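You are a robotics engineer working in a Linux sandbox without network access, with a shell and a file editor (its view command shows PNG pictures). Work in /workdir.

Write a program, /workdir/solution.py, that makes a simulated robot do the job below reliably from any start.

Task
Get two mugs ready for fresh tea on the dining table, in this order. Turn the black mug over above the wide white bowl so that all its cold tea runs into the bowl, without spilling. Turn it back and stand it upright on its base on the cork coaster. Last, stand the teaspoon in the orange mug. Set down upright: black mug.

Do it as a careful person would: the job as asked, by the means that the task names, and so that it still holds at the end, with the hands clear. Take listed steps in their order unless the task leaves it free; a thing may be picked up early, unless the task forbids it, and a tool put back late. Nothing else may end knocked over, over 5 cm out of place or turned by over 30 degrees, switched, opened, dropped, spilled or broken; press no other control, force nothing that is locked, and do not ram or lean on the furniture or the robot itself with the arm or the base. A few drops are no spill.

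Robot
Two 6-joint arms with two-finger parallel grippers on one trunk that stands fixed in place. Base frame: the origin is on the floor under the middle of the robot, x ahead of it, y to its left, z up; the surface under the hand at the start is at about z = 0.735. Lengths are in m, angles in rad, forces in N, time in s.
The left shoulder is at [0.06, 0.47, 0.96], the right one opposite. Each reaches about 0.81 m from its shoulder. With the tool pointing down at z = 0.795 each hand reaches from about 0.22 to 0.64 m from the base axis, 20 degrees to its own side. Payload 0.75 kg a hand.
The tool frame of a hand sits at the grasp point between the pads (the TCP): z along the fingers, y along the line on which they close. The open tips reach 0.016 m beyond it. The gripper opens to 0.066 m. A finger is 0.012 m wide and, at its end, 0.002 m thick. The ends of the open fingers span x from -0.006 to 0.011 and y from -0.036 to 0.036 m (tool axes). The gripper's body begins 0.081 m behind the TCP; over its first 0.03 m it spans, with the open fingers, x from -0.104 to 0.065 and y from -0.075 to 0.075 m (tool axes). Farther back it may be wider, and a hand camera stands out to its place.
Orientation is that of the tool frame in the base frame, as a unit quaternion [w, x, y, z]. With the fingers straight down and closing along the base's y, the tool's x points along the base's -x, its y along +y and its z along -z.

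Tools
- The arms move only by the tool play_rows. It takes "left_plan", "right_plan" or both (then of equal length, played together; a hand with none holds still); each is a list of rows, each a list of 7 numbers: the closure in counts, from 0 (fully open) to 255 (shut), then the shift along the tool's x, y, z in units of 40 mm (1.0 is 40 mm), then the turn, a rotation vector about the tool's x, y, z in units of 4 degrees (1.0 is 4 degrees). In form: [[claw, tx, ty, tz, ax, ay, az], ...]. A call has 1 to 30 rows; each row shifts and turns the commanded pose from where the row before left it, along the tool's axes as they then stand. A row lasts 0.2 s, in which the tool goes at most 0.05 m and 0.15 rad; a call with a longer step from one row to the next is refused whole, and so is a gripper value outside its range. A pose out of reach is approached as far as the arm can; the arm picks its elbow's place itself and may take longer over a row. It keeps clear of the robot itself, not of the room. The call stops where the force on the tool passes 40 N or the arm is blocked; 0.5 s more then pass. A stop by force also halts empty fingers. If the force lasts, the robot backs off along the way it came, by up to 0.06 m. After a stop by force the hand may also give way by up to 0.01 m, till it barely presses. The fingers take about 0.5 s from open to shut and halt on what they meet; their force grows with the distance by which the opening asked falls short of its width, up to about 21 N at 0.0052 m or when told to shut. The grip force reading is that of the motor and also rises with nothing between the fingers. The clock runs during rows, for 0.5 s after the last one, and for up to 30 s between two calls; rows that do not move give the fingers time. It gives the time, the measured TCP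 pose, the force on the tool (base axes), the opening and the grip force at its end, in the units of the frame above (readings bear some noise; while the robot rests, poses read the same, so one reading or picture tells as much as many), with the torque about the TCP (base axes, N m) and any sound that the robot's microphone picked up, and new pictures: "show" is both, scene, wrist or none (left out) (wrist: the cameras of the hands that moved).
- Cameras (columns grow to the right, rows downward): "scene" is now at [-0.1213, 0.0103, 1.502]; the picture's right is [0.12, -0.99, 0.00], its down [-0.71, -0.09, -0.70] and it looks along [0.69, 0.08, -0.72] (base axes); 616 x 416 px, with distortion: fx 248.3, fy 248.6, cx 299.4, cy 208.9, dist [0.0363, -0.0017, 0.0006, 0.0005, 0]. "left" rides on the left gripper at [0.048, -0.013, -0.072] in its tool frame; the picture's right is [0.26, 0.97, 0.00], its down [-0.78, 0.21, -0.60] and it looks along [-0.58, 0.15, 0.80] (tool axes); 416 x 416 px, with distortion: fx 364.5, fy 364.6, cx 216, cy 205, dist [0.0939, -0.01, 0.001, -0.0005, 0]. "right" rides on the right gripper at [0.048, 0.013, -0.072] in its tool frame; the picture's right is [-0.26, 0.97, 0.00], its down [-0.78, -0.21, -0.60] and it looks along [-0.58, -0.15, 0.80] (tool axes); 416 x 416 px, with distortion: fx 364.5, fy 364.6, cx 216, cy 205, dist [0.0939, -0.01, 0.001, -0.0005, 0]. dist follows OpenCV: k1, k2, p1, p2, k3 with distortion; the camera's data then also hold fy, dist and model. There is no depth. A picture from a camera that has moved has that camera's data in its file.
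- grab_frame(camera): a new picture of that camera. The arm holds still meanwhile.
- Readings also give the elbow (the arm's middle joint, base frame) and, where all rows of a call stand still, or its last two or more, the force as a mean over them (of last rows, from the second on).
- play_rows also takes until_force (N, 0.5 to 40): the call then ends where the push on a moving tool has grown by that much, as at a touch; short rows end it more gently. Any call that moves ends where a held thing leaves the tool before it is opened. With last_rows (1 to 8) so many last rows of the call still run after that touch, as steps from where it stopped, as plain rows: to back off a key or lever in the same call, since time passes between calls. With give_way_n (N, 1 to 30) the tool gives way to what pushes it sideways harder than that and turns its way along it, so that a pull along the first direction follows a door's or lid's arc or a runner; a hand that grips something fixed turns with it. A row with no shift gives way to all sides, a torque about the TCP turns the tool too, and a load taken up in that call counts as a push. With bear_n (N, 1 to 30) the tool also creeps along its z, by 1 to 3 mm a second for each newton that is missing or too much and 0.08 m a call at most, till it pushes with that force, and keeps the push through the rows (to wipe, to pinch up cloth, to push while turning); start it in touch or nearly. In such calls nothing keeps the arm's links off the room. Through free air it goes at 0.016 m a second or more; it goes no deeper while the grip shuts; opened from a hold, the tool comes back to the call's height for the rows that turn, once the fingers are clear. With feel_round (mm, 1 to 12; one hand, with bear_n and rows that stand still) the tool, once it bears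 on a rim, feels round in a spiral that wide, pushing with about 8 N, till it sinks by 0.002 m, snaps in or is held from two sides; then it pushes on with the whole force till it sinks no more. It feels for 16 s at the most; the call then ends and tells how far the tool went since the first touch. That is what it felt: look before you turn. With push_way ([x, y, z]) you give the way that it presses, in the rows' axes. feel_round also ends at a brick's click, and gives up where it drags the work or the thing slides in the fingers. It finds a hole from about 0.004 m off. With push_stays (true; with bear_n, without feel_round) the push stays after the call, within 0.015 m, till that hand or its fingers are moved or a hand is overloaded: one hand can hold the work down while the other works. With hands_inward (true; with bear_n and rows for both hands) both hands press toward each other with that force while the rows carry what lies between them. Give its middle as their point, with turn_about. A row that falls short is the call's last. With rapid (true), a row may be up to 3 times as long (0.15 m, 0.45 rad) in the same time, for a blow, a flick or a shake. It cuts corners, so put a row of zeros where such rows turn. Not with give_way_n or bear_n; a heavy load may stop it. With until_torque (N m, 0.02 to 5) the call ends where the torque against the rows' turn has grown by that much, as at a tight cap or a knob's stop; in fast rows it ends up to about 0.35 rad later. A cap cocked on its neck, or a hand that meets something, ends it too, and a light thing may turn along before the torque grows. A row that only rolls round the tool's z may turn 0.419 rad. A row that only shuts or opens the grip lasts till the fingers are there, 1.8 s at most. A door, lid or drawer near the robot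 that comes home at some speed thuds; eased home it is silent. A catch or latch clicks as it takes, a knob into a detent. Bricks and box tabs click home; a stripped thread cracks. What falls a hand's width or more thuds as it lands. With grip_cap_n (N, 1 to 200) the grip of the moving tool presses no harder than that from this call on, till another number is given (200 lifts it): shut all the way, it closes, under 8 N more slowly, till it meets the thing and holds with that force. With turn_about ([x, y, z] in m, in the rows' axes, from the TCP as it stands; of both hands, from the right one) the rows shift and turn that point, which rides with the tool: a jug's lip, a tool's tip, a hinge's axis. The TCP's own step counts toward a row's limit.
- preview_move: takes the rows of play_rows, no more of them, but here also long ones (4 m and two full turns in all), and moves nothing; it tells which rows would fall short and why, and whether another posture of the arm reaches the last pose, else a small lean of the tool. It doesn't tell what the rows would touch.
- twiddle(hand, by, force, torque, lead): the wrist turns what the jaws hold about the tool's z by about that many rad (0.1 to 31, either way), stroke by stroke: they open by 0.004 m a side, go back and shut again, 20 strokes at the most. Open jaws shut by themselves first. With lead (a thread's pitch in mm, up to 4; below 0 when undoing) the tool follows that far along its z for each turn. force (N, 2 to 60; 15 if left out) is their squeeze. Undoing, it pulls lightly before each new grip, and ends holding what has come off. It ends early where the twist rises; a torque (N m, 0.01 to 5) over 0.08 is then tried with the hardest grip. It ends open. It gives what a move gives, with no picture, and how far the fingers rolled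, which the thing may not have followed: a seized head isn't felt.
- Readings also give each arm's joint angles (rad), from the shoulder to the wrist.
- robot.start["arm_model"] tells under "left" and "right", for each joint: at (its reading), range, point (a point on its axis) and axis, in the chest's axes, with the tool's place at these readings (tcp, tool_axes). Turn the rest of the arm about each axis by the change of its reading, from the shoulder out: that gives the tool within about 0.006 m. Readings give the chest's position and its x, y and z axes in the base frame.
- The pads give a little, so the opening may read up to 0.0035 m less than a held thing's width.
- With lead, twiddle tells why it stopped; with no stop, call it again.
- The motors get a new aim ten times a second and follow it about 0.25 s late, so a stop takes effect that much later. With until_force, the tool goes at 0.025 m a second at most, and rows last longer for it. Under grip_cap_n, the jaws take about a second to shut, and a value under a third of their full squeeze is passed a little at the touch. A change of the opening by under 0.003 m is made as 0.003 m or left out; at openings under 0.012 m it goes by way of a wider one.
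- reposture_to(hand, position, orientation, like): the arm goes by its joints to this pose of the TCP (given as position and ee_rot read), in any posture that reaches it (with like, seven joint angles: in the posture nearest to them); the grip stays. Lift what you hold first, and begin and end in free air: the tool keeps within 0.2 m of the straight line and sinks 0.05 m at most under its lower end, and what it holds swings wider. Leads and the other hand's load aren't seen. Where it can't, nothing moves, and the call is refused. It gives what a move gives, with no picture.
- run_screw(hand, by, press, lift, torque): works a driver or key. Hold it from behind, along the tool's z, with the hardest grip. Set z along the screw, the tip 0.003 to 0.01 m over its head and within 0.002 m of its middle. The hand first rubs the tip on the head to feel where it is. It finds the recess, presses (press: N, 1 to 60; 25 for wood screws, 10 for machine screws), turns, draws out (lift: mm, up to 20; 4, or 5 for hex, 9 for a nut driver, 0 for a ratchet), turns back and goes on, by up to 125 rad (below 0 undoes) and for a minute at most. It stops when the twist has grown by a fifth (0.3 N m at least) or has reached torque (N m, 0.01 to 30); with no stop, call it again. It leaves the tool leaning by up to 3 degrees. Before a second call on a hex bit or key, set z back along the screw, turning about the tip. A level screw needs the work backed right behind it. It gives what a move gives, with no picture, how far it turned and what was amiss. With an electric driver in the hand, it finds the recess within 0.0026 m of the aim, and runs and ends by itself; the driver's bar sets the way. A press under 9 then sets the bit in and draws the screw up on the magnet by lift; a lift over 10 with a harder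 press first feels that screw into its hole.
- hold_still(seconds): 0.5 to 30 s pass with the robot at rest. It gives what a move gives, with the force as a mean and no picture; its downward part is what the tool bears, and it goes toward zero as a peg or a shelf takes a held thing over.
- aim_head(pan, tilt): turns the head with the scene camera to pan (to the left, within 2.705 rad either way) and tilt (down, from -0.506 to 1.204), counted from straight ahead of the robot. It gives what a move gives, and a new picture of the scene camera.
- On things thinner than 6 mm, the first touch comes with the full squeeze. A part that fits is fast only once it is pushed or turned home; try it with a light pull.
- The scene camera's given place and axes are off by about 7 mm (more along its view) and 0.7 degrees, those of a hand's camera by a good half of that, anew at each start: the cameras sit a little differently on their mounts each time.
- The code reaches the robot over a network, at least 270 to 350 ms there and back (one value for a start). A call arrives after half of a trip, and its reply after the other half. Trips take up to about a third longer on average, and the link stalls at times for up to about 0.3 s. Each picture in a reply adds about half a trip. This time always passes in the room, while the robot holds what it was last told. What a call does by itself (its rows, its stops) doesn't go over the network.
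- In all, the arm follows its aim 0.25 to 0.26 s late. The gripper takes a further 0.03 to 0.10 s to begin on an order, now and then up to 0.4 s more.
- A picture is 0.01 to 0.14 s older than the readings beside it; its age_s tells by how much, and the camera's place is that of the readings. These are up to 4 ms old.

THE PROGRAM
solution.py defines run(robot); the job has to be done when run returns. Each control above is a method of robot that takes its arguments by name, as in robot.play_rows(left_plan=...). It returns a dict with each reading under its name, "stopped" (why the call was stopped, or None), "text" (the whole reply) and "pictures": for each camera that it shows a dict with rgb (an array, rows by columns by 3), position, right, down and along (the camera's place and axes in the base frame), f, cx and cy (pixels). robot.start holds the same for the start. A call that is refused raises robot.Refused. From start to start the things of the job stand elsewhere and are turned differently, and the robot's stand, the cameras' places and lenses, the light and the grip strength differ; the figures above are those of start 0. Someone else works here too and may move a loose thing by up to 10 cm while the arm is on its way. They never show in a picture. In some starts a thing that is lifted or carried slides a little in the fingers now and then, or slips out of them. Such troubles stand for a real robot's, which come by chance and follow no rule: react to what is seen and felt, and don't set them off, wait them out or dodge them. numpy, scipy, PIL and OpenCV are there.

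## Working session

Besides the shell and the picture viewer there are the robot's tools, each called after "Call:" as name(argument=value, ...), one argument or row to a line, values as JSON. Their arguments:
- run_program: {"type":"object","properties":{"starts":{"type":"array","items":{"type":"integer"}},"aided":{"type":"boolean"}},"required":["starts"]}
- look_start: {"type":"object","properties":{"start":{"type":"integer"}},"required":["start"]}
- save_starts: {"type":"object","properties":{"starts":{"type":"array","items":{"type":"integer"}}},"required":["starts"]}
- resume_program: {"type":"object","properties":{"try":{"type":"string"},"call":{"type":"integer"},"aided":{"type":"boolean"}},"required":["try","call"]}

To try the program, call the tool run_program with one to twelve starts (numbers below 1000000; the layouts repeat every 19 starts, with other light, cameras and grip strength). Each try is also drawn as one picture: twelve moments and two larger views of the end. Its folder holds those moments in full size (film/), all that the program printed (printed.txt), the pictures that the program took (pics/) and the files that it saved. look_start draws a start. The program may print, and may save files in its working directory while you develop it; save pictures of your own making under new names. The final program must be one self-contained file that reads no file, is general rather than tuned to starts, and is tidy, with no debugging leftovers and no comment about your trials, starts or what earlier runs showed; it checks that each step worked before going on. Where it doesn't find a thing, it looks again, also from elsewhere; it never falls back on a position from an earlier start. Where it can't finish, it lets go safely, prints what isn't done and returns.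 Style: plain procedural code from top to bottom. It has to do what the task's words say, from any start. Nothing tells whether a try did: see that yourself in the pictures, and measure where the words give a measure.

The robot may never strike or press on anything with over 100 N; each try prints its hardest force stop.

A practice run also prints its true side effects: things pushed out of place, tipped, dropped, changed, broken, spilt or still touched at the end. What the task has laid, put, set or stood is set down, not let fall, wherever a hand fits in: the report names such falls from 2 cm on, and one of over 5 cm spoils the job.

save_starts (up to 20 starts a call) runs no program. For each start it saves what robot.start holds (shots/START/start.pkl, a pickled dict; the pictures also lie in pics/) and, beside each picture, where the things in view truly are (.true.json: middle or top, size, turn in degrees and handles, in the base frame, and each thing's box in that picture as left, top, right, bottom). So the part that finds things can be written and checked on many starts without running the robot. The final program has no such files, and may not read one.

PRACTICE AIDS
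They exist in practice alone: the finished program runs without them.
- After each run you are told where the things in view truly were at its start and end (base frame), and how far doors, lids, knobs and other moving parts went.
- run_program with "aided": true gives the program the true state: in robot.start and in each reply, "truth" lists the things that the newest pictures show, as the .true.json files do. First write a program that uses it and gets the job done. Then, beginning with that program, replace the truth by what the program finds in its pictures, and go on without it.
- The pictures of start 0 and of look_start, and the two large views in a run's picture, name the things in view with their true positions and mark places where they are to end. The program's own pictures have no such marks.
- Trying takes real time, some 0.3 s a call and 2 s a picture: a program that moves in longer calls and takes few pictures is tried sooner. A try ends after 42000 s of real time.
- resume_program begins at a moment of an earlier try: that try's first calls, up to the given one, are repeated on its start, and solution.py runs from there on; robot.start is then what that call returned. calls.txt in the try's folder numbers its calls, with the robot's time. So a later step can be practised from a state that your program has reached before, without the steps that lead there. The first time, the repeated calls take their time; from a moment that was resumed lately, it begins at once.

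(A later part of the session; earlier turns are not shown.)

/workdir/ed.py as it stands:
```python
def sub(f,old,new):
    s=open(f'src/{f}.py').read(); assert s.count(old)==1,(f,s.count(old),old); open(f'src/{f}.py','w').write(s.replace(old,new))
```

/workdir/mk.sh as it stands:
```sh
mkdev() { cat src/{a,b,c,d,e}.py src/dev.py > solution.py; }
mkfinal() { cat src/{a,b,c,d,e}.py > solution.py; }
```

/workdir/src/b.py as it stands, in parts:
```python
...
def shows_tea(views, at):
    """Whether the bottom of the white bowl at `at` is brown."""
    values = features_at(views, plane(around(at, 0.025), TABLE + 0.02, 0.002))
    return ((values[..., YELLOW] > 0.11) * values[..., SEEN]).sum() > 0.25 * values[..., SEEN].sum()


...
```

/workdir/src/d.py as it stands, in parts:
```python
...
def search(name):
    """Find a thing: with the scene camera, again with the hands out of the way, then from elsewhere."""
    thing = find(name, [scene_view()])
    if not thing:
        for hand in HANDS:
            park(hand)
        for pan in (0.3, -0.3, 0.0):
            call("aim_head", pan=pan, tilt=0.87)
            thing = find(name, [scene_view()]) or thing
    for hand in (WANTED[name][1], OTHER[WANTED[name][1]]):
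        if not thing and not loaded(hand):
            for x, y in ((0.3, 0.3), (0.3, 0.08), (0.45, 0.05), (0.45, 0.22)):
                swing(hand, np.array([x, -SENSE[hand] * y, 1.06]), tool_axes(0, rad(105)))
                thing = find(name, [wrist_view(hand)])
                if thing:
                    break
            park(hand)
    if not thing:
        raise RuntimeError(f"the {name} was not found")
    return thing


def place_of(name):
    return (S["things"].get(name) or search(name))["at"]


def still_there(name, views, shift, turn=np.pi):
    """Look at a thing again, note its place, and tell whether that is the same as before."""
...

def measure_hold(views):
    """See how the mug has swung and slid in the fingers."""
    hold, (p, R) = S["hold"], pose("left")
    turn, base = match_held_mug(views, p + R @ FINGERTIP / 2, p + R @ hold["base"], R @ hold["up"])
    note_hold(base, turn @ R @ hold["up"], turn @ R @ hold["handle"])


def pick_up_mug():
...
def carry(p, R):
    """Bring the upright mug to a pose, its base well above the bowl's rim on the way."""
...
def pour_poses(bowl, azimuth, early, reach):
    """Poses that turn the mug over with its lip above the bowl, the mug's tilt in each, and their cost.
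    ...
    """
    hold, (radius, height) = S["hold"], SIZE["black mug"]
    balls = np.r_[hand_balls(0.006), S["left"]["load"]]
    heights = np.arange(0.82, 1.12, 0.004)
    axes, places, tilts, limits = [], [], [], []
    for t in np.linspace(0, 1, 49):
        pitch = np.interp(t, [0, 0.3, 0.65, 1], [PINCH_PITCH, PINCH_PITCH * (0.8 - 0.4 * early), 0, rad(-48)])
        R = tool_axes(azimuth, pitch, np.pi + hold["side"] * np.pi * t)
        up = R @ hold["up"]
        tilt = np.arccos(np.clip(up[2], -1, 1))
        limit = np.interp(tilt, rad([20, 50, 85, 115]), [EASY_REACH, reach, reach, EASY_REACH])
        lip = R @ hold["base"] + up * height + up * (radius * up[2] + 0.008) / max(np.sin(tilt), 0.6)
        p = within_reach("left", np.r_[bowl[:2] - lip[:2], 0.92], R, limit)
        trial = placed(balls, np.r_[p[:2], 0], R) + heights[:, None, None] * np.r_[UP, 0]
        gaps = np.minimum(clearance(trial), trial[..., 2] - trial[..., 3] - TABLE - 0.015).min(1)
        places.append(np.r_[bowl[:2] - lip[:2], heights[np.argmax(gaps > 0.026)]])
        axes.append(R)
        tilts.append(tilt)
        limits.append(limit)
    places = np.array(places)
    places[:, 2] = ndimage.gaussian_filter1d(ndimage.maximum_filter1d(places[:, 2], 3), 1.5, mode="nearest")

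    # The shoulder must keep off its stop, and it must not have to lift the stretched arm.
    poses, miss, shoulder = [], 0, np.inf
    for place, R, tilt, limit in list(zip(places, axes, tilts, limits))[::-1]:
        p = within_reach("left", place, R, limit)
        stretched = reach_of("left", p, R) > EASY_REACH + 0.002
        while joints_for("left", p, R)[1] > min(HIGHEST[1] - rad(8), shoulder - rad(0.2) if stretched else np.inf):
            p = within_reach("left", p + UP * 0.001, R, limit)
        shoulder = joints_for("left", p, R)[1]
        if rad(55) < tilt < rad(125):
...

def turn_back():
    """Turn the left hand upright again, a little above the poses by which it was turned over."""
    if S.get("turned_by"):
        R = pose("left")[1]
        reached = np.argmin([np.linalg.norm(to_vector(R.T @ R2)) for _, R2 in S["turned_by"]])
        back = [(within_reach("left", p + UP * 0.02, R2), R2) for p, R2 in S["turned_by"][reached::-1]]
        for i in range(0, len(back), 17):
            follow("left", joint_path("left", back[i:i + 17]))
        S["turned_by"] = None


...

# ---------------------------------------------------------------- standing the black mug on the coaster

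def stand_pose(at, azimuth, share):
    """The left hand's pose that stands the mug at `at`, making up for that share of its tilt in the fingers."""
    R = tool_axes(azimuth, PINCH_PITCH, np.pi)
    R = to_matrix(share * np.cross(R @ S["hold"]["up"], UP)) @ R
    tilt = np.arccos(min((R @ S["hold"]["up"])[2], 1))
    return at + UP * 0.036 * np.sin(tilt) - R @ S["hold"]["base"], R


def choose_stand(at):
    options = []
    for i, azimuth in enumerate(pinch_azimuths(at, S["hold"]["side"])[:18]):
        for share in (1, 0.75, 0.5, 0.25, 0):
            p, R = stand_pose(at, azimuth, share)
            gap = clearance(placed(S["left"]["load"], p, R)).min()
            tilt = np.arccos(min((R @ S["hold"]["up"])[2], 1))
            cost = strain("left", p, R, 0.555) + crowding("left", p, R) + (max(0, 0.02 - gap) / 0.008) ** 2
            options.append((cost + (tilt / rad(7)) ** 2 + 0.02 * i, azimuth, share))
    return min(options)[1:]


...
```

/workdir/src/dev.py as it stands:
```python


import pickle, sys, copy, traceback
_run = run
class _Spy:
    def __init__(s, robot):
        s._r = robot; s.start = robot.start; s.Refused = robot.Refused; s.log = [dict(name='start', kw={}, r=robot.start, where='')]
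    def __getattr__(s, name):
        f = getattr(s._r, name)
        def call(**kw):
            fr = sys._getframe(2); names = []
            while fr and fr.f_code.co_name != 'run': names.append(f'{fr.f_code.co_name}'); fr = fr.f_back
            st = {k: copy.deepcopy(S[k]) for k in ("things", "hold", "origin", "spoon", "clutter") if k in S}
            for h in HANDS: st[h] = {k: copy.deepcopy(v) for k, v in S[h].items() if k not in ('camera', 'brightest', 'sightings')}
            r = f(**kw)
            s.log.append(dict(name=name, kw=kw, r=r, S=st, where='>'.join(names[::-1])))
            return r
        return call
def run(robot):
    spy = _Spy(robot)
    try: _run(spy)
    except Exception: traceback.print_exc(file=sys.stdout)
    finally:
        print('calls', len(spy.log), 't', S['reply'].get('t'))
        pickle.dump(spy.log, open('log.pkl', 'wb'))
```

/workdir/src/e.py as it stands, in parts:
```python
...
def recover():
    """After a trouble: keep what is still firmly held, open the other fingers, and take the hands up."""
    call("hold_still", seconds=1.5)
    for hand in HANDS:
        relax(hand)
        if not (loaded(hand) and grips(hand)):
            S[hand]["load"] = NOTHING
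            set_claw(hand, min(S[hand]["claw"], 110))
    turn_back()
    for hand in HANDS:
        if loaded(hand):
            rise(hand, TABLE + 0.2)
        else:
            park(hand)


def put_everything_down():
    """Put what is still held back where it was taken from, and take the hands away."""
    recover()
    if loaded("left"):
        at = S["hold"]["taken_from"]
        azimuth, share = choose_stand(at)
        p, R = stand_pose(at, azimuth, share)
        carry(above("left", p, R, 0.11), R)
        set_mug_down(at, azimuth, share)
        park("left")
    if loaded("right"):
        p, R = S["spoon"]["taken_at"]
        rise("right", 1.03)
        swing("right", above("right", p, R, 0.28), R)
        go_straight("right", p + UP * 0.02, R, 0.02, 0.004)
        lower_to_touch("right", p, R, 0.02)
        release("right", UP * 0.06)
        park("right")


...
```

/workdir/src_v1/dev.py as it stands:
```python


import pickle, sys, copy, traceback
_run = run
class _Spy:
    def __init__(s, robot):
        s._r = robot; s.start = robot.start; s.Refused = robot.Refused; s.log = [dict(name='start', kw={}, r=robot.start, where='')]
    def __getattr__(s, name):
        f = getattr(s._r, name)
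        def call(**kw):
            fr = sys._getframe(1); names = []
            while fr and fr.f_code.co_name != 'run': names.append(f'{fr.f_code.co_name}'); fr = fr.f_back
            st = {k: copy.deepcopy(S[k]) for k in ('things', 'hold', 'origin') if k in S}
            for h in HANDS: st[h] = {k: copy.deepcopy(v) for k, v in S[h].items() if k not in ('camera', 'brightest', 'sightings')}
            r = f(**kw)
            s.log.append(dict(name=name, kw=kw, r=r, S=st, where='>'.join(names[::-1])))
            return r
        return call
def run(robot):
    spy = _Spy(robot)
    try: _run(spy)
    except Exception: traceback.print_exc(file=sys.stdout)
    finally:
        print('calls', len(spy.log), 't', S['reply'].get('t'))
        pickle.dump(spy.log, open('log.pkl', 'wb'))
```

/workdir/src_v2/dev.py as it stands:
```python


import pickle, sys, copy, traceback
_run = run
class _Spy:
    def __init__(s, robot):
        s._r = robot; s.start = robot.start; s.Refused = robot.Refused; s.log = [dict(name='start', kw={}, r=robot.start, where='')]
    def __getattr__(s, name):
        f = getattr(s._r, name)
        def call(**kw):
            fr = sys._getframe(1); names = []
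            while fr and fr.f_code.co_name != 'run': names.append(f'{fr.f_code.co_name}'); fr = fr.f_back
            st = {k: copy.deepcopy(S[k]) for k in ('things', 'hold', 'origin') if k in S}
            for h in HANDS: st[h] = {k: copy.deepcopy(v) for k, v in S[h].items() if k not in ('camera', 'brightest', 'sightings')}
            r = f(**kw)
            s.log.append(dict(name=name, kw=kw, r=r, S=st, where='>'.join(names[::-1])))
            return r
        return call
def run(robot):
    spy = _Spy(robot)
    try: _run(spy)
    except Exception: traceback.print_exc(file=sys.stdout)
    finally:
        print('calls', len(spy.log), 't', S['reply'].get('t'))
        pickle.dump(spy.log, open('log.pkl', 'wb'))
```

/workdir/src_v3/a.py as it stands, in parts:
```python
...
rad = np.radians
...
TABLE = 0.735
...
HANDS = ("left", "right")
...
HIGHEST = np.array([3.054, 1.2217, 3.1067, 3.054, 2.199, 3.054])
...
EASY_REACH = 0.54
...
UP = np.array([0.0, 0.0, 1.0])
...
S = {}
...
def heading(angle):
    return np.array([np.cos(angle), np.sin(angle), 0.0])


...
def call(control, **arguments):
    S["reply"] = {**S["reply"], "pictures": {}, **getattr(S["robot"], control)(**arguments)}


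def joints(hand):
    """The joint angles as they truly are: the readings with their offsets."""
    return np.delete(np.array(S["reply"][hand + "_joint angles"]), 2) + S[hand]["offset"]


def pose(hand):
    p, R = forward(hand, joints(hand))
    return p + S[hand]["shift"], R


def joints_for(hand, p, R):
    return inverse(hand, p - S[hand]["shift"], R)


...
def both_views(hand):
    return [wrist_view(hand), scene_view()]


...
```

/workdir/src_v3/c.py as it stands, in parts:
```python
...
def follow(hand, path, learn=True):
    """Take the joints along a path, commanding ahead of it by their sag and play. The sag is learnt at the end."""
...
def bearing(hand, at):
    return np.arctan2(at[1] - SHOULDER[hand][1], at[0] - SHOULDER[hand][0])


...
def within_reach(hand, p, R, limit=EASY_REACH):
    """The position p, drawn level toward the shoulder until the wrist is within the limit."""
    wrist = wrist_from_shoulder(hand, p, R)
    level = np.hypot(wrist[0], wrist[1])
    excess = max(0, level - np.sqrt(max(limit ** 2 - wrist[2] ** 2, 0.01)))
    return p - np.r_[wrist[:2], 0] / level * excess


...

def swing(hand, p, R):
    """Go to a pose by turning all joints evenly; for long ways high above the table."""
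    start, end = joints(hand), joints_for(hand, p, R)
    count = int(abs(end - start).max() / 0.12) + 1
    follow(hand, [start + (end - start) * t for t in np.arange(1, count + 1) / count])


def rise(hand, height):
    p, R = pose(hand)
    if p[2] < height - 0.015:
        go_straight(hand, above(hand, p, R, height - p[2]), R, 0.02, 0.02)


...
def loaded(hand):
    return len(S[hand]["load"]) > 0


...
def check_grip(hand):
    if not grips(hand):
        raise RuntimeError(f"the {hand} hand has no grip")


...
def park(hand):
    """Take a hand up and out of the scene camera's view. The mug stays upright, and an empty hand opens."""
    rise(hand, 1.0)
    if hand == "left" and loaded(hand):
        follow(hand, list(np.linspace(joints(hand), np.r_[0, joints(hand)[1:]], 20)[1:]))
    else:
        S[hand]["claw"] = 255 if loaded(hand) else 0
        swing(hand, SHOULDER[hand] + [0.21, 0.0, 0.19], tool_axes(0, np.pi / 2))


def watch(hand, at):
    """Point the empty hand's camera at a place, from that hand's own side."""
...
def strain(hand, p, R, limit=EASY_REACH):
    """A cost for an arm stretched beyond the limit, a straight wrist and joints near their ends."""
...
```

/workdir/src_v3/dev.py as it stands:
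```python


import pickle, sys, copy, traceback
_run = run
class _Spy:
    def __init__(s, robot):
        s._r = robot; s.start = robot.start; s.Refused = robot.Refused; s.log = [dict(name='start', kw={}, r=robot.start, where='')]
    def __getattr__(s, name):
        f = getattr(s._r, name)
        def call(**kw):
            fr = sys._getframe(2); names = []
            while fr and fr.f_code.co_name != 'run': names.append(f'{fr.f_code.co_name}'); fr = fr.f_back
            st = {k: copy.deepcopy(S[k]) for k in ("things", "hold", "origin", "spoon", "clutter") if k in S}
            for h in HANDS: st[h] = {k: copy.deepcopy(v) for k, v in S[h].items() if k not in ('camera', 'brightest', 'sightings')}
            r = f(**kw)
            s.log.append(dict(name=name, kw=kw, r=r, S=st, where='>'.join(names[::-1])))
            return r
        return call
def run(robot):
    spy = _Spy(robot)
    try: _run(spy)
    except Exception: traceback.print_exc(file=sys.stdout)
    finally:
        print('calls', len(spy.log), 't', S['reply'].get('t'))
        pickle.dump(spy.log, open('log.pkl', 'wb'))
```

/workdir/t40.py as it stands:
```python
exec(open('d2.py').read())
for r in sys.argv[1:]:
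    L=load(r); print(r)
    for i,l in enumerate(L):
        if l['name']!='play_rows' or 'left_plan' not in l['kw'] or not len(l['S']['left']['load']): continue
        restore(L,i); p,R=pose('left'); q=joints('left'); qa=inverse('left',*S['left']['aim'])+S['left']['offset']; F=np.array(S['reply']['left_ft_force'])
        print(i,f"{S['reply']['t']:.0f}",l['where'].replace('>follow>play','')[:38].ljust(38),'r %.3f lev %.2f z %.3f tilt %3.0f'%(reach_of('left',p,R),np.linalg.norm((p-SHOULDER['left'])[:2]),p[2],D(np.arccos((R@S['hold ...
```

```bash
cd /workdir; rm -rf src_v4; cp -r src src_v4; cat > p1.py <<'EOF'
from ed import sub
s=open('src/d.py').read()
a=s.index("    # The shoulder must keep off its stop"); b=s.index("# ---------------------------------------------------------------- standing the black mug")
s=s[:a]+'''    # The shoulder must keep off its stop, and it may only sink: it is too weak to lift the stretched arm.
    poses, miss, shoulder = [], 0, HIGHEST[1] - rad(8)
    for place, R, tilt, limit in list(zip(places, axes, tilts, limits))[::-1]:
        p = within_reach("left", place, R, limit)
        while joints_for("left", p, R)[1] > shoulder + rad(0.05):
            p = within_reach("left", p + UP * 0.001, R, limit)
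        shoulder = joints_for("left", p, R)[1]
        if rad(55) < tilt < rad(125):
            miss = max(miss, np.linalg.norm((p - place)[:2]))
        poses.insert(0, (p, R))
    cost = (max(0, miss - 0.02) / 0.012) ** 2 + (reach - EASY_REACH) / 0.006 + early
    return poses, np.maximum.accumulate(tilts), cost + max(strain("left", p, R, reach) for p, R in poses)


def choose_pour(bowl):
    options = [pour_poses(bowl, bearing("left", bowl) - S["hold"]["side"] * rad(off), early, EASY_REACH + more)
               for off in (20, 25, 30, 40) for early in (0, 1) for more in (0, 0.015, 0.03)]
    return min(options, key=lambda option: option[2])[:2]


def tip_mug(path, tilts, angle, rate):
    """Tip the mug on along the planned joint angles, up to an angle and by rate in each row."""
    now, angle = mug_tilt(pose("left")[1]), min(angle, tilts[-1])
    angles = np.linspace(now, angle, int(abs(angle - now) / rate) + 2)[1:]
    stretch = np.stack([np.interp(angles, tilts, joint) for joint in path.T], 1)
    stretch[:, 1] = np.maximum.accumulate(np.maximum(stretch[:, 1], joints("left")[1]))
    follow("left", stretch)
    check_grip("left")


def turn_back(path):
    """Turn the mug upright with the arm drawn in. The hand is folded back to relieve the shoulder while that lifts."""
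    q = joints("left")
    wrists = path[abs(path[:, 5] - q[5]).argmin()::-1, 3:]
    drawn_in = path[0, :3] + rad([0, -13, 13])
    if q[1] > path[0, 1]:
        turn_joints("left", np.r_[q[:4], rad(115), q[5]])
        turn_joints("left", np.r_[drawn_in[0], drawn_in[1] - rad(2), q[2] - rad(1), wrists[0]])
    follow("left", np.c_[np.linspace(joints("left")[:3], drawn_in, len(wrists) + 1)[1:], wrists])
    check_grip("left")


def begin_pouring():
    """Bring the mug over the bowl, and tip it as far as the tea stays in."""
    watch("right", place_of("bowl"))
    for _ in range(4):
        poses, tilts = choose_pour(S["things"]["bowl"]["at"])
        path = np.array([joints_for("left", p, R) for p, R in poses])
        carry(*poses[0])
        if still_there("bowl", both_views("right"), 0.012):
            tip_mug(path, tilts, rad(25), rad(3))
            if still_there("bowl", both_views("right"), 0.02):
                S["hold"]["pour"] = path, tilts, [(45, 3), (80, 1.3), (112, 1.3), (140, 3.5), (180, 3.5)]
                return
    raise RuntimeError("the bowl does not stay in one place")


def finish_pouring():
    """Go through the stages (an angle and a rate, in degrees) that are left, and turn the mug back."""
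    path, tilts, stages = S["hold"]["pour"]
    while stages:
        tip_mug(path, tilts, *rad(stages[0]))
        stages.pop(0)
    call("hold_still", seconds=1.5)
    turn_back(path)
    del S["hold"]["pour"]


def empty_mug():
    if not loaded("left"):
        pick_up_mug()
    if "pour" not in S["hold"]:
        begin_pouring()
    finish_pouring()
    if not shows_tea(both_views("right"), S["things"]["bowl"]["at"]):
        raise RuntimeError("no tea shows in the bowl")


'''+s[b:]
open('src/d.py','w').write(s)
sub('d','''def measure_hold(views):''','''def mug_tilt(R):
    """How far the held mug is from upright when the left hand has the axes R."""
    return np.arccos(np.clip((R @ S["hold"]["up"])[2], -1, 1))


def measure_hold(views):''')
sub('d','''        up = R @ hold["up"]
        tilt = np.arccos(np.clip(up[2], -1, 1))
''','''        up, tilt = R @ hold["up"], mug_tilt(R)
''')
sub('d','''    tilt = np.arccos(min((R @ S["hold"]["up"])[2], 1))
    return at + UP * 0.036 * np.sin(tilt) - R''','''    return at + UP * 0.036 * np.sin(mug_tilt(R)) - R''')
sub('d','''            tilt = np.arccos(min((R @ S["hold"]["up"])[2], 1))
''','')
sub('d','cost + (tilt / rad(7))','cost + (mug_tilt(R) / rad(7))')
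sub('c','''def swing(hand, p, R):
    """Go to a pose by turning all joints evenly; for long ways high above the table."""
    start, end = joints(hand), joints_for(hand, p, R)
    count = int(abs(end - start).max() / 0.12) + 1
    follow(hand, [start + (end - start) * t for t in np.arange(1, count + 1) / count])
''','''def turn_joints(hand, end, step=0.06):
    """Turn all joints evenly to the given angles, by at most step in each row."""
    start = joints(hand)
    follow(hand, np.linspace(start, end, int(abs(end - start).max() / step) + 2)[1:])


def swing(hand, p, R):
    """Go to a pose by turning the joints; for long ways high above the table."""
    turn_joints(hand, joints_for(hand, p, R), 0.12)
''')
sub('c','''        follow(hand, list(np.linspace(joints(hand), np.r_[0, joints(hand)[1:]], 20)[1:]))''','''        turn_joints(hand, np.r_[0, joints(hand)[1:]])''')
sub('e','''    turn_back()
    for hand in HANDS:
        if loaded(hand):
            rise(hand, TABLE + 0.2)
        else:
            park(hand)
''','''    for hand in HANDS:
        if not loaded(hand):
            park(hand)
''')
sub('e','''    if loaded("left"):
        at = S["hold"]["taken_from"]
''','''    if loaded("left"):
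        if "pour" in S["hold"]:
            finish_pouring()
        at = S["hold"]["taken_from"]
''')
sub('e','''keep what is still firmly held, open the other fingers, and take the hands up."""''','''keep what is still firmly held, and take the empty hands up."""''')
EOF
python p1.py; python t39.py; python t55.py 12 0
```

```text
0 0.607 25 0 0 c 0.0 off [11.  7.  8.  8.  8.  8.  8. 20.] z [945. 955. 908. 882. 869. 854. 881. 955.] gap 0.026 t 0.7
1 0.607 25 0 0 c 0.0 off [13.  6.  8.  8.  8.  8.  8. 20.] z [951. 960. 916. 888. 871. 853. 881. 955.] gap 0.026 t 0.8
2 0.721 20 1 0.03 c 14.9 off [61. 39. 24.  3.  8.  8.  8. 22.] z [908. 899. 890. 878. 858. 850. 881. 968.] gap 0.027 t 0.6
[35.6 35.8 36.4 37.6 40.6 43.8 47.2 50.9 51.9 52.9 53.9 55.2 56.6 56.9 56.9 57.1 57.6 58.4 59.2 60.3 61.7 61.7 61.7 61.9 62. ]
[65.3 65.3 65.3 65.2 62.1 58.7 55.  51.  51.  51.  51.  51.  51.  53.1 57.6 61.2 64.4 67.  68.5 68.9 68.  66.9 67.4 68.  68.5]
[  0.    6.4  13.2  20.1  27.4  34.8  42.4  50.1  56.3  62.1  68.   74.   79.9  85.9  91.8  97.6 104.3 112.4 120.3 128.1 135.8 143.1 150.2 156.9 163. ]
3 0.646 20 0 0 c 1.6 off [32. 12.  6.  8.  8.  8.  8. 20.] z [901. 905. 916. 881. 871. 862. 881. 955.] gap 0.026 t 0.5
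4 0.672 20 1 0 c 5.5 off [39. 20.  5.  8.  8.  8.  8. 20.] z [904. 891. 882. 875. 854. 850. 881. 959.] gap 0.028 t 0.6
5 0.675 20 1 0 c 6.0 off [42. 24.  8.  8.  8.  8.  8. 20.] z [908. 899. 890. 880. 858. 850. 881. 962.] gap 0.028 t 0.5
6 0.666 20 1 0 c 5.0 off [32. 14.  1.  8.  8.  8.  8. 20.] z [904. 892. 890. 877. 854. 850. 881. 952.] gap 0.028 t 0.5
7 0.617 25 0 0 c 0.0 off [13.  5.  8.  8.  8.  8.  8. 20.] z [913. 922. 889. 864. 851. 850. 881. 955.] gap 0.026 t 0.6
8 0.662 20 1 0 c 4.9 off [29. 11.  3.  8.  8.  8.  8. 20.] z [904. 895. 898. 879. 856. 850. 881. 950.] gap 0.028 t 0.5
9 0.616 25 0 0 c 0.0 off [12.  6.  8.  8.  8.  8.  8. 20.] z [916. 925. 888. 864. 851. 850. 881. 955.] gap 0.026 t 0.6
10 0.684 20 1 0 c 7.5 off [50. 31. 16.  3.  8.  8.  8. 17.] z [904. 891. 880. 883. 868. 864. 882. 969.] gap 0.028 t 0.6
11 0.583 30 0 0 c 0.0 off [ 3.  8.  8.  8.  8.  8.  8. 20.] z [950. 911. 883. 865. 857. 855. 881. 955.] gap 0.026 t 0.8
12 0.680 20 1 0 c 6.7 off [47. 28. 13.  7.  8.  8.  8. 20.] z [904. 891. 880. 887. 867. 862. 881. 969.] gap 0.028 t 0.6
13 0.642 25 0 0 c 1.0 off [34. 12.  7.  8.  8.  8.  8. 20.] z [901. 891. 896. 864. 851. 850. 881. 955.] gap 0.026 t 0.8
14 0.639 25 0 0 c 0.6 off [31. 12.  7.  8.  8.  8.  8. 20.] z [901. 902. 913. 878. 870. 864. 882. 955.] gap 0.026 t 0.8
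15 0.642 25 0 0 c 1.0 off [34. 14.  4.  8.  8.  8.  8. 20.] z [901. 900. 913. 883. 872. 865. 882. 955.] gap 0.026 t 0.7
16 0.689 20 1 0.015 c 8.0 off [42. 21.  6.  8.  8.  8.  8. 13.] z [904. 891. 880. 871. 849. 850. 881. 969.] gap 0.028 t 0.5
17 0.606 25 0 0 c 0.0 off [ 9.  8.  8.  8.  8.  8.  8. 20.] z [943. 949. 904. 879. 873. 866. 882. 955.] gap 0.026 t 0.9
18 0.565 30 0 0 c 0.0 off [ 8.  8.  8.  8.  8.  8.  8. 20.] z [948. 903. 881. 864. 851. 850. 881. 955.] gap 0.026 t 1.0
12 side 1 d 0.680 pinch g2 8.3 bowl [551.  -1.]
 tilt [  0.  10.  20.  31.  42.  53.  62.  71.  80.  89.  98. 108. 120. 132. 143. 154. 163.]
   q1 [38. 37. 37. 36. 36. 36. 36. 36. 36. 37. 37. 38. 38. 39. 40. 41. 42.]
   q2 [35. 36. 38. 40. 42. 45. 46. 48. 48. 48. 48. 49. 53. 55. 57. 62. 62.]
   q3 [65. 65. 65. 65. 65. 65. 65. 65. 67. 73. 77. 81. 83. 83. 80. 73. 69.]
   q4 [ 13.  19.  27.  38.  54.  74.  88. 100. 112. 128. 137. 146. 152. 156. 160. 163. 166.]
   q5 [58. 50. 42. 35. 29. 26. 26. 27. 29. 35. 41. 51. 63. 73. 81. 87. 91.]
   q6 [ 150.  134.  116.   95.   69.   39.   15.   -8.  -31.  -58.  -79.  -98. -115. -129. -142. -153. -164.]
   g2 [108. 110. 113. 115. 118. 120. 121. 122. 121. 119. 117. 116. 115. 114. 114. 117. 118.]
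    z [ 940.  943.  944.  946.  946.  944.  943.  946.  955.  943.  939.  934.  929.  939.  951.  964. 1002.]
0 side 1 d 0.607 pinch g2 9.5 bowl [419. -19.]
 tilt [  0.   6.  12.  18.  25.  32.  44.  57.  70.  83.  96. 108. 120. 132. 143. 154. 163.]
   q1 [47. 46. 46. 46. 46. 46. 46. 45. 45. 45. 45. 45. 45. 46. 47. 49. 50.]
   q2 [35. 35. 35. 35. 36. 35. 35. 35. 35. 36. 38. 42. 45. 47. 50. 53. 55.]
   q3 [ 65.  65.  65.  65.  65.  65.  65.  65.  81.  90.  97. 100. 102. 102. 100.  95.  88.]
   q4 [ 15.  17.  20.  22.  24.  28.  38.  51.  90. 118. 133. 142. 146. 150. 153. 157. 161.]
   q5 [ 59.  57.  55.  53.  51.  48.  42.  37.  31.  38.  50.  64.  76.  86.  94. 100. 104.]
   q6 [ 142.  130.  117.  104.   91.   78.   59.   38.  -14.  -54.  -81. -101. -117. -130. -142. -153. -163.]
   g2 [107. 108. 109. 109. 110. 111. 112. 113. 110. 106. 104. 102. 101. 100. 101. 103. 107.]
    z [ 940.  943.  945.  947.  951.  961.  984. 1010.  961.  949.  939.  926.  926.  939.  951.  967.  989.]
```

```bash
cd /workdir; cat > p2.py <<'EOF'
from ed import sub
sub('d','''            p = within_reach("left", p + UP * 0.001, R, limit)
''','''            p = within_reach("left", p + 0.001 * (UP - heading(bearing("left", p))), R, limit)
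''')
EOF
python p2.py; python t39.py; python t55.py 12 0
```

```text
0 0.607 25 0 0 c 0.0 off [15.  2.  5.  8.  8.  8.  8. 20.] z [927. 918. 901. 882. 869. 854. 881. 955.] gap 0.026 t 0.6
1 0.607 25 0 0 c 0.0 off [21.  7.  2.  8.  8.  8.  8. 20.] z [937. 927. 909. 888. 871. 853. 881. 955.] gap 0.026 t 0.6
2 0.721 20 1 0.03 c 14.9 off [61. 39. 24.  3.  8.  8.  8. 37.] z [908. 899. 890. 878. 858. 850. 881. 952.] gap 0.027 t 0.5
[35.6 35.8 36.4 37.6 40.6 43.8 47.2 50.9 51.9 52.9 53.9 55.2 56.2 56.5 56.9 57.1 57.6 58.4 59.2 60.3 61.  61.1 61.3 61.6 61.9]
[65.3 65.3 65.3 65.2 62.1 58.7 55.  51.  51.  51.  51.  51.  51.5 54.2 57.6 61.2 64.4 67.  68.5 68.9 69.  69.9 71.4 72.4 73.3]
[  0.    6.4  13.2  20.1  27.4  34.8  42.4  50.1  56.3  62.1  68.   74.   79.9  85.9  91.8  97.6 104.3 112.4 120.3 128.1 135.8 143.1 150.2 156.9 163. ]
3 0.646 20 0 0 c 1.8 off [32. 16.  2.  7.  8.  8.  8. 20.] z [901. 901. 899. 880. 871. 862. 881. 955.] gap 0.026 t 0.5
4 0.672 20 1 0 c 5.1 off [39. 20.  6.  6.  8.  8.  8. 10.] z [904. 891. 883. 874. 854. 850. 881. 950.] gap 0.028 t 0.4
5 0.675 20 1 0 c 5.8 off [42. 24.  8.  6.  8.  8.  8.  9.] z [908. 899. 890. 879. 858. 850. 881. 950.] gap 0.028 t 0.4
6 0.666 20 1 0 c 4.8 off [32. 15.  3.  7.  8.  8.  8. 16.] z [904. 893. 892. 877. 854. 850. 881. 949.] gap 0.028 t 0.4
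7 0.617 25 0 0 c 0.0 off [16.  2.  5.  8.  8.  8.  8. 20.] z [907. 901. 883. 864. 851. 850. 881. 955.] gap 0.026 t 0.5
8 0.662 20 1 0 c 4.8 off [29. 13.  1.  7.  8.  8.  8. 20.] z [904. 897. 895. 879. 856. 850. 881. 950.] gap 0.028 t 0.4
9 0.616 25 0 0 c 0.0 off [16.  2.  5.  8.  8.  8.  8. 20.] z [909. 901. 883. 864. 851. 850. 881. 955.] gap 0.026 t 0.5
10 0.684 20 1 0 c 7.5 off [50. 31. 16.  0.  8.  8.  8.  5.] z [904. 891. 880. 880. 868. 864. 882. 953.] gap 0.028 t 0.5
11 0.583 30 0 0 c 0.0 off [ 7.  2.  7.  8.  8.  8.  8. 20.] z [916. 897. 881. 865. 857. 855. 881. 955.] gap 0.026 t 0.6
12 0.680 20 1 0 c 6.7 off [47. 28. 14.  1.  7.  8.  8.  7.] z [904. 891. 881. 877. 867. 862. 881. 952.] gap 0.028 t 0.5
13 0.642 25 0 0 c 1.0 off [34. 12.  2.  8.  8.  8.  8. 20.] z [901. 891. 886. 864. 851. 850. 881. 955.] gap 0.026 t 0.4
14 0.639 25 0 0 c 0.7 off [31. 16.  3.  6.  8.  8.  8. 20.] z [901. 897. 893. 876. 870. 864. 882. 955.] gap 0.026 t 0.5
15 0.642 25 0 0 c 1.3 off [34. 18.  4.  5.  8.  8.  8. 20.] z [901. 897. 896. 881. 872. 865. 882. 955.] gap 0.026 t 0.6
16 0.689 20 1 0.015 c 7.9 off [42. 21.  6.  5.  8.  8.  8.  7.] z [904. 891. 880. 868. 849. 850. 881. 953.] gap 0.028 t 0.5
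17 0.606 25 0 0 c 0.0 off [18.  6.  1.  7.  8.  8.  8. 20.] z [920. 907. 893. 879. 873. 866. 882. 955.] gap 0.026 t 0.6
18 0.565 30 0 0 c 0.0 off [ 5.  2.  7.  8.  8.  8.  8. 20.] z [914. 897. 881. 864. 851. 850. 881. 955.] gap 0.026 t 0.6
12 side 1 d 0.680 pinch g2 8.3 bowl [551.  -1.]
 tilt [  0.  10.  20.  31.  42.  53.  62.  71.  80.  89.  98. 108. 120. 132. 143. 154. 163.]
   q1 [38. 37. 37. 36. 36. 36. 36. 36. 36. 37. 37. 38. 38. 39. 40. 41. 42.]
   q2 [35. 36. 38. 40. 42. 45. 46. 47. 47. 48. 48. 49. 53. 55. 57. 62. 62.]
   q3 [65. 65. 65. 65. 65. 65. 65. 67. 69. 73. 77. 81. 83. 83. 80. 74. 73.]
   q4 [ 13.  19.  27.  38.  54.  74.  88. 102. 116. 128. 137. 146. 152. 156. 160. 163. 166.]
   q5 [58. 50. 42. 35. 29. 26. 26. 27. 30. 35. 41. 51. 63. 73. 81. 87. 95.]
   q6 [ 150.  134.  116.   95.   69.   39.   15.  -11.  -35.  -59.  -79.  -98. -115. -129. -142. -153. -165.]
   g2 [108. 110. 113. 115. 118. 120. 121. 121. 120. 119. 117. 116. 115. 114. 114. 116. 115.]
    z [940. 943. 944. 946. 946. 944. 943. 944. 946. 942. 939. 934. 929. 939. 951. 963. 984.]
0 side 1 d 0.607 pinch g2 9.5 bowl [419. -19.]
 tilt [  0.   6.  12.  18.  25.  32.  44.  57.  70.  83.  96. 108. 120. 132. 143. 154. 163.]
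   q1 [46. 46. 46. 46. 46. 46. 46. 45. 45. 45. 45. 45. 45. 46. 47. 49. 50.]
   q2 [33. 34. 34. 34. 35. 35. 35. 35. 35. 36. 38. 42. 45. 47. 50. 53. 55.]
   q3 [ 67.  67.  67.  67.  67.  67.  68.  72.  81.  90.  97. 100. 102. 102. 100.  95.  88.]
   q4 [ 15.  17.  20.  22.  24.  28.  40.  59.  91. 118. 133. 142. 146. 150. 153. 157. 161.]
   q5 [ 59.  57.  55.  53.  50.  47.  40.  33.  31.  38.  50.  64.  76.  86.  94. 100. 104.]
   q6 [ 142.  130.  117.  104.   91.   77.   56.   28.  -15.  -54.  -81. -101. -117. -130. -142. -153. -163.]
   g2 [106. 107. 107. 108. 109. 110. 111. 111. 109. 106. 104. 102. 101. 100. 101. 103. 107.]
    z [945. 948. 950. 952. 953. 956. 970. 973. 959. 949. 939. 926. 926. 939. 951. 967. 989.]
```

```bash
cd /workdir; . ./mk.sh; mkdev; python -c "import ast;ast.parse(open('solution.py').read())"
```

```text
(no output)
```

Call:
run_program(
  starts=[12,16,2,0],
  aided=true,
)

```text
start 12: the program ran to its end; ended at 195 s after 107 calls; force stops 0; side effects: none; picture: runs/017_start12/film.png
truly, at the start (base frame, m): coffee mug middle [0.357, 0.144, 0.781], turned -110.0 degrees; noodle bowl middle [0.551, -0.001, 0.773], turned -79.0 degrees; cork coaster middle [0.508, 0.393, 0.738], turned 173.0 degrees; teaspoon middle [0.318, -0.136, 0.74], turned 94.0 degrees; autumn mug middle [0.588, -0.239, 0.788], turned -130.0 degrees; plastic box lid middle [0.625, -0.375, 0.988], turned 130.0 degrees; oilcloth clip middle [0.232, -0.33, 0.723], turned 90.0 degrees; plastic tub middle [0.445, -0.46, 0.805], turned 90.0 degrees
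truly, at the end (base frame, m): coffee mug middle [0.518, 0.375, 0.787], turned -52.0 degrees; noodle bowl middle [0.551, -0.001, 0.773], turned -79.0 degrees; cork coaster middle [0.509, 0.392, 0.738], turned 173.0 degrees; teaspoon middle [0.612, -0.238, 0.803], turned 51.0 degrees; autumn mug middle [0.588, -0.239, 0.788], turned -130.0 degrees; plastic tub middle [0.445, -0.46, 0.805], turned 90.0 degrees; plastic box lid middle [0.625, -0.375, 0.988], turned 130.0 degrees; oilcloth clip middle [0.232, -0.33, 0.723], turned 90.0 degrees; oilcloth clip middle [0.283, -0.643, 0.723], turned 90.0 degrees
The job is done.
calls 108 t 195.0

start 16: the program ran to its end; ended at 199 s after 104 calls; force stops 0; side effects: none; picture: runs/017_start16/film.png
truly, at the start (base frame, m): coffee mug middle [0.327, 0.145, 0.781], turned 38.0 degrees; noodle bowl middle [0.537, -0.027, 0.773], turned -73.0 degrees; cork coaster middle [0.576, 0.194, 0.738], turned -93.0 degrees; teaspoon middle [0.357, -0.176, 0.74], turned 173.0 degrees; autumn mug middle [0.506, -0.233, 0.788], turned -85.0 degrees; oilcloth clip middle [0.232, -0.38, 0.723], turned 90.0 degrees; plastic box lid middle [0.625, -0.425, 0.988], turned 130.0 degrees
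truly, at the end (base frame, m): coffee mug middle [0.563, 0.206, 0.787], turned 110.0 degrees; noodle bowl middle [0.537, -0.027, 0.773], turned -73.0 degrees; cork coaster middle [0.577, 0.193, 0.738], turned -94.0 degrees; teaspoon middle [0.518, -0.229, 0.805], turned 46.0 degrees; autumn mug middle [0.506, -0.233, 0.788], turned -85.0 degrees; plastic box lid middle [0.625, -0.425, 0.988], turned 130.0 degrees; plastic tub middle [0.445, -0.51, 0.805], turned 90.0 degrees; oilcloth clip middle [0.232, -0.38, 0.723], turned 90.0 degrees
The job is done.
calls 105 t 198.5

start 2: the program ran to its end; ended at 191 s after 104 calls; force stops 0; side effects: none; picture: runs/017_start2/film.png
truly, at the start (base frame, m): coffee mug middle [0.324, -0.025, 0.781], turned 151.0 degrees; noodle bowl middle [0.543, -0.065, 0.773], turned -109.0 degrees; cork coaster middle [0.537, 0.224, 0.738], turned 15.0 degrees; teaspoon middle [0.332, -0.351, 0.74], turned 61.0 degrees; autumn mug middle [0.578, -0.272, 0.788], turned 116.0 degrees
truly, at the end (base frame, m): coffee mug middle [0.518, 0.217, 0.787], turned -172.0 degrees; noodle bowl middle [0.543, -0.065, 0.773], turned -109.0 degrees; cork coaster middle [0.538, 0.224, 0.738], turned 14.0 degrees; teaspoon middle [0.598, -0.297, 0.802], turned 66.0 degrees; autumn mug middle [0.578, -0.272, 0.788], turned 116.0 degrees; plastic box lid middle [0.625, -0.475, 0.988], turned 130.0 degrees; plastic tub middle [0.445, -0.56, 0.805], turned 90.0 degrees; oilcloth clip middle [0.232, -0.43, 0.723], turned 90.0 degrees
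The job is done.
calls 105 t 190.7

start 0: the program ran to its end; ended at 214 s after 112 calls; force stops 0; side effects: none; picture: runs/017_start0/film.png
truly, at the start (base frame, m): coffee mug middle [0.44, 0.146, 0.781], turned -170.0 degrees; noodle bowl middle [0.419, -0.019, 0.773], turned -172.0 degrees; cork coaster middle [0.504, 0.291, 0.738], turned -117.0 degrees; teaspoon middle [0.355, -0.296, 0.74], turned -7.0 degrees; autumn mug middle [0.508, -0.197, 0.788], turned 16.0 degrees; plastic box lid middle [0.575, -0.425, 0.988], turned 130.0 degrees
truly, at the end (base frame, m): coffee mug middle [0.496, 0.278, 0.787], turned -150.0 degrees; noodle bowl middle [0.419, -0.019, 0.773], turned -171.0 degrees; cork coaster middle [0.507, 0.289, 0.738], turned -117.0 degrees; teaspoon middle [0.505, -0.209, 0.803], turned 70.0 degrees; autumn mug middle [0.508, -0.197, 0.788], turned 17.0 degrees; plastic box lid middle [0.575, -0.425, 0.988], turned 130.0 degrees; plastic tub middle [0.395, -0.51, 0.805], turned 90.0 degrees
The job is done.
calls 113 t 214.0
```

```bash
cd /workdir; for s in 12 2 0; do python t40.py 017_start$s | sed -n 5,19p | cut -c1-150; done
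```

```text
19 36 attempt>empty_mug>begin_pouring>carry> r 0.541 lev 0.60 z 0.940 tilt   0 q23 [35.  64.7] cmd-q [-1.3  0.5] |F| 10 
22 40 attempt>empty_mug>begin_pouring>tip_mu r 0.541 lev 0.65 z 0.943 tilt  25 q23 [38.9 64.8] cmd-q [-0.  -0.7] |F| 23 
25 43 attempt>empty_mug>finish_pouring>tip_m r 0.552 lev 0.70 z 0.944 tilt  45 q23 [45.8 59.9] cmd-q [ 0.  -0.8] |F| 23 
26 50 attempt>empty_mug>finish_pouring>tip_m r 0.534 lev 0.71 z 0.943 tilt  80 q23 [48.5 67.6] cmd-q [-0.3  0.6] |F| 4 
27 55 attempt>empty_mug>finish_pouring>tip_m r 0.499 lev 0.68 z 0.934 tilt 112 q23 [50.5 80.4] cmd-q [0.  0.6] |F| 6 
28 58 attempt>empty_mug>finish_pouring>tip_m r 0.498 lev 0.65 z 0.949 tilt 140 q23 [56.7 80.6] cmd-q [ 0.  -0.4] |F| 17 
29 60 attempt>empty_mug>finish_pouring>tip_m r 0.519 lev 0.63 z 0.984 tilt 163 q23 [61.9 73.3] cmd-q [0.1 0.6] |F| 5 
31 64 attempt>empty_mug>finish_pouring>turn_ r 0.517 lev 0.58 z 1.009 tilt 175 q23 [62.2 74.1] cmd-q [-0.2 -0.1] |F| 8 
32 68 attempt>empty_mug>finish_pouring>turn_ r 0.523 lev 0.45 z 1.405 tilt 150 q23 [19.1 72.1] cmd-q [-1.9 -0.7] |F| 12 
33 75 attempt>empty_mug>finish_pouring>turn_ r 0.512 lev 0.64 z 1.154 tilt  78 q23 [21.  75.8] cmd-q [0.  0.3] |F| 3 
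34 79 attempt>empty_mug>finish_pouring>turn_ r 0.506 lev 0.54 z 0.982 tilt   1 q23 [21.9 78.1] cmd-q [0.2 0.4] |F| 2 
38 86 attempt>stand_mug>put_mug_on_coaster>c r 0.420 lev 0.47 z 0.935 tilt   1 q23 [ 11.4 103.6] cmd-q [ 0.3 -0.3] |F| 5 
39 86 attempt>stand_mug>put_mug_on_coaster>c r 0.419 lev 0.47 z 0.928 tilt   0 q23 [ 12.1 103.9] cmd-q [0.2 0.1] |F| 4 
42 89 attempt>stand_mug>put_mug_on_coaster>g r 0.434 lev 0.46 z 0.929 tilt   0 q23 [13.6 99.8] cmd-q [ 0.1 -0.4] |F| 17 
43 91 attempt>stand_mug>put_mug_on_coaster>g r 0.411 lev 0.46 z 0.862 tilt   1 q23 [ 19.3 105.9] cmd-q [0.3 0.1] |F| 4 
21 40 attempt>empty_mug>begin_pouring>carry> r 0.540 lev 0.60 z 0.935 tilt   0 q23 [35.1 65.2] cmd-q [0.3 0.3] |F| 7 
24 44 attempt>empty_mug>begin_pouring>tip_mu r 0.545 lev 0.66 z 0.941 tilt  25 q23 [40.1 63. ] cmd-q [-0.1 -0.3] |F| 24 
27 48 attempt>empty_mug>finish_pouring>tip_m r 0.566 lev 0.72 z 0.948 tilt  45 q23 [48.7 53.4] cmd-q [-0.3  0. ] |F| 11 
28 54 attempt>empty_mug>finish_pouring>tip_m r 0.565 lev 0.75 z 0.947 tilt  79 q23 [54.9 53.7] cmd-q [-0.5  0.9] |F| 5 
29 60 attempt>empty_mug>finish_pouring>tip_m r 0.530 lev 0.71 z 0.921 tilt 111 q23 [56.9 69.4] cmd-q [0.  0.3] |F| 6 
30 62 attempt>empty_mug>finish_pouring>tip_m r 0.528 lev 0.68 z 0.951 tilt 140 q23 [60.9 70.2] cmd-q [-0.2  0.4] |F| 12 
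31 65 attempt>empty_mug>finish_pouring>tip_m r 0.519 lev 0.63 z 0.986 tilt 163 q23 [61.6 73.6] cmd-q [0.1 0.4] |F| 6 
33 69 attempt>empty_mug>finish_pouring>turn_ r 0.517 lev 0.57 z 1.018 tilt 175 q23 [61.7 74.1] cmd-q [-0.   0.2] |F| 7 
34 72 attempt>empty_mug>finish_pouring>turn_ r 0.522 lev 0.45 z 1.404 tilt 152 q23 [19.7 72.2] cmd-q [-1.8 -0.2] |F| 11 
35 79 attempt>empty_mug>finish_pouring>turn_ r 0.511 lev 0.65 z 1.126 tilt  71 q23 [21.9 76.4] cmd-q [-0.1  0.3] |F| 3 
36 84 attempt>empty_mug>finish_pouring>turn_ r 0.505 lev 0.54 z 0.973 tilt   1 q23 [22.5 78.5] cmd-q [0.2 0.5] |F| 1 
40 89 attempt>stand_mug>put_mug_on_coaster>c r 0.484 lev 0.55 z 0.933 tilt   1 q23 [23.6 85.2] cmd-q [-0.2 -0.4] |F| 18 
41 90 attempt>stand_mug>put_mug_on_coaster>c r 0.482 lev 0.54 z 0.930 tilt   0 q23 [23.6 85.8] cmd-q [-0.1  0.8] |F| 4 
44 93 attempt>stand_mug>put_mug_on_coaster>g r 0.519 lev 0.54 z 0.929 tilt   0 q23 [29.8 73.3] cmd-q [ 0.1 -1.1] |F| 22 
45 95 attempt>stand_mug>put_mug_on_coaster>g r 0.507 lev 0.55 z 0.868 tilt   0 q23 [34.3 77.6] cmd-q [-0.2  0.8] |F| 5 
21 42 attempt>empty_mug>begin_pouring>carry> r 0.537 lev 0.58 z 0.946 tilt   0 q23 [33.2 66.6] cmd-q [ 0.1 -0.2] |F| 24 
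24 46 attempt>empty_mug>begin_pouring>tip_mu r 0.533 lev 0.61 z 0.952 tilt  25 q23 [33.8 68. ] cmd-q [0.  0.2] |F| 3 
27 49 attempt>empty_mug>finish_pouring>tip_m r 0.530 lev 0.64 z 0.973 tilt  45 q23 [34.3 69.2] cmd-q [-0.   0.5] |F| 4 
28 56 attempt>empty_mug>finish_pouring>tip_m r 0.470 lev 0.64 z 0.948 tilt  79 q23 [34.7 89.6] cmd-q [-0.1  0.5] |F| 4 
29 62 attempt>empty_mug>finish_pouring>tip_m r 0.426 lev 0.60 z 0.927 tilt 112 q23 [ 41.8 101.8] cmd-q [0.4 0.5] |F| 6 
30 64 attempt>empty_mug>finish_pouring>tip_m r 0.427 lev 0.57 z 0.950 tilt 140 q23 [ 48.3 101.7] cmd-q [ 0.5 -0.3] |F| 13 
31 67 attempt>empty_mug>finish_pouring>tip_m r 0.471 lev 0.58 z 0.988 tilt 163 q23 [55.  89.1] cmd-q [ 0.6 -0.8] |F| 14 
33 71 attempt>empty_mug>finish_pouring>turn_ r 0.473 lev 0.55 z 1.009 tilt 173 q23 [55.3 88.6] cmd-q [ 0.4 -0.4] |F| 13 
34 74 attempt>empty_mug>finish_pouring>turn_ r 0.477 lev 0.44 z 1.335 tilt 155 q23 [18.  87.5] cmd-q [-2.1  0.1] |F| 14 
35 81 attempt>empty_mug>finish_pouring>turn_ r 0.490 lev 0.59 z 1.039 tilt  50 q23 [19.2 83.5] cmd-q [ 0.1 -0.3] |F| 17 
36 86 attempt>empty_mug>finish_pouring>turn_ r 0.497 lev 0.52 z 0.984 tilt   1 q23 [19.7 80.9] cmd-q [ 0.3 -0.5] |F| 19 
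40 92 attempt>stand_mug>put_mug_on_coaster>c r 0.433 lev 0.49 z 0.933 tilt   1 q23 [ 14.1 100. ] cmd-q [ 0.5 -0.7] |F| 14 
41 94 attempt>stand_mug>put_mug_on_coaster>c r 0.434 lev 0.49 z 0.928 tilt   0 q23 [15.  99.7] cmd-q [ 0.3 -0.5] |F| 11 
44 96 attempt>stand_mug>put_mug_on_coaster>g r 0.459 lev 0.49 z 0.929 tilt   0 q23 [18.1 92.9] cmd-q [ 0.3 -0.5] |F| 17 
45 98 attempt>stand_mug>put_mug_on_coaster>g r 0.439 lev 0.49 z 0.862 tilt   0 q23 [23.6 98.4] cmd-q [0.3 0.6] |F| 4 
```

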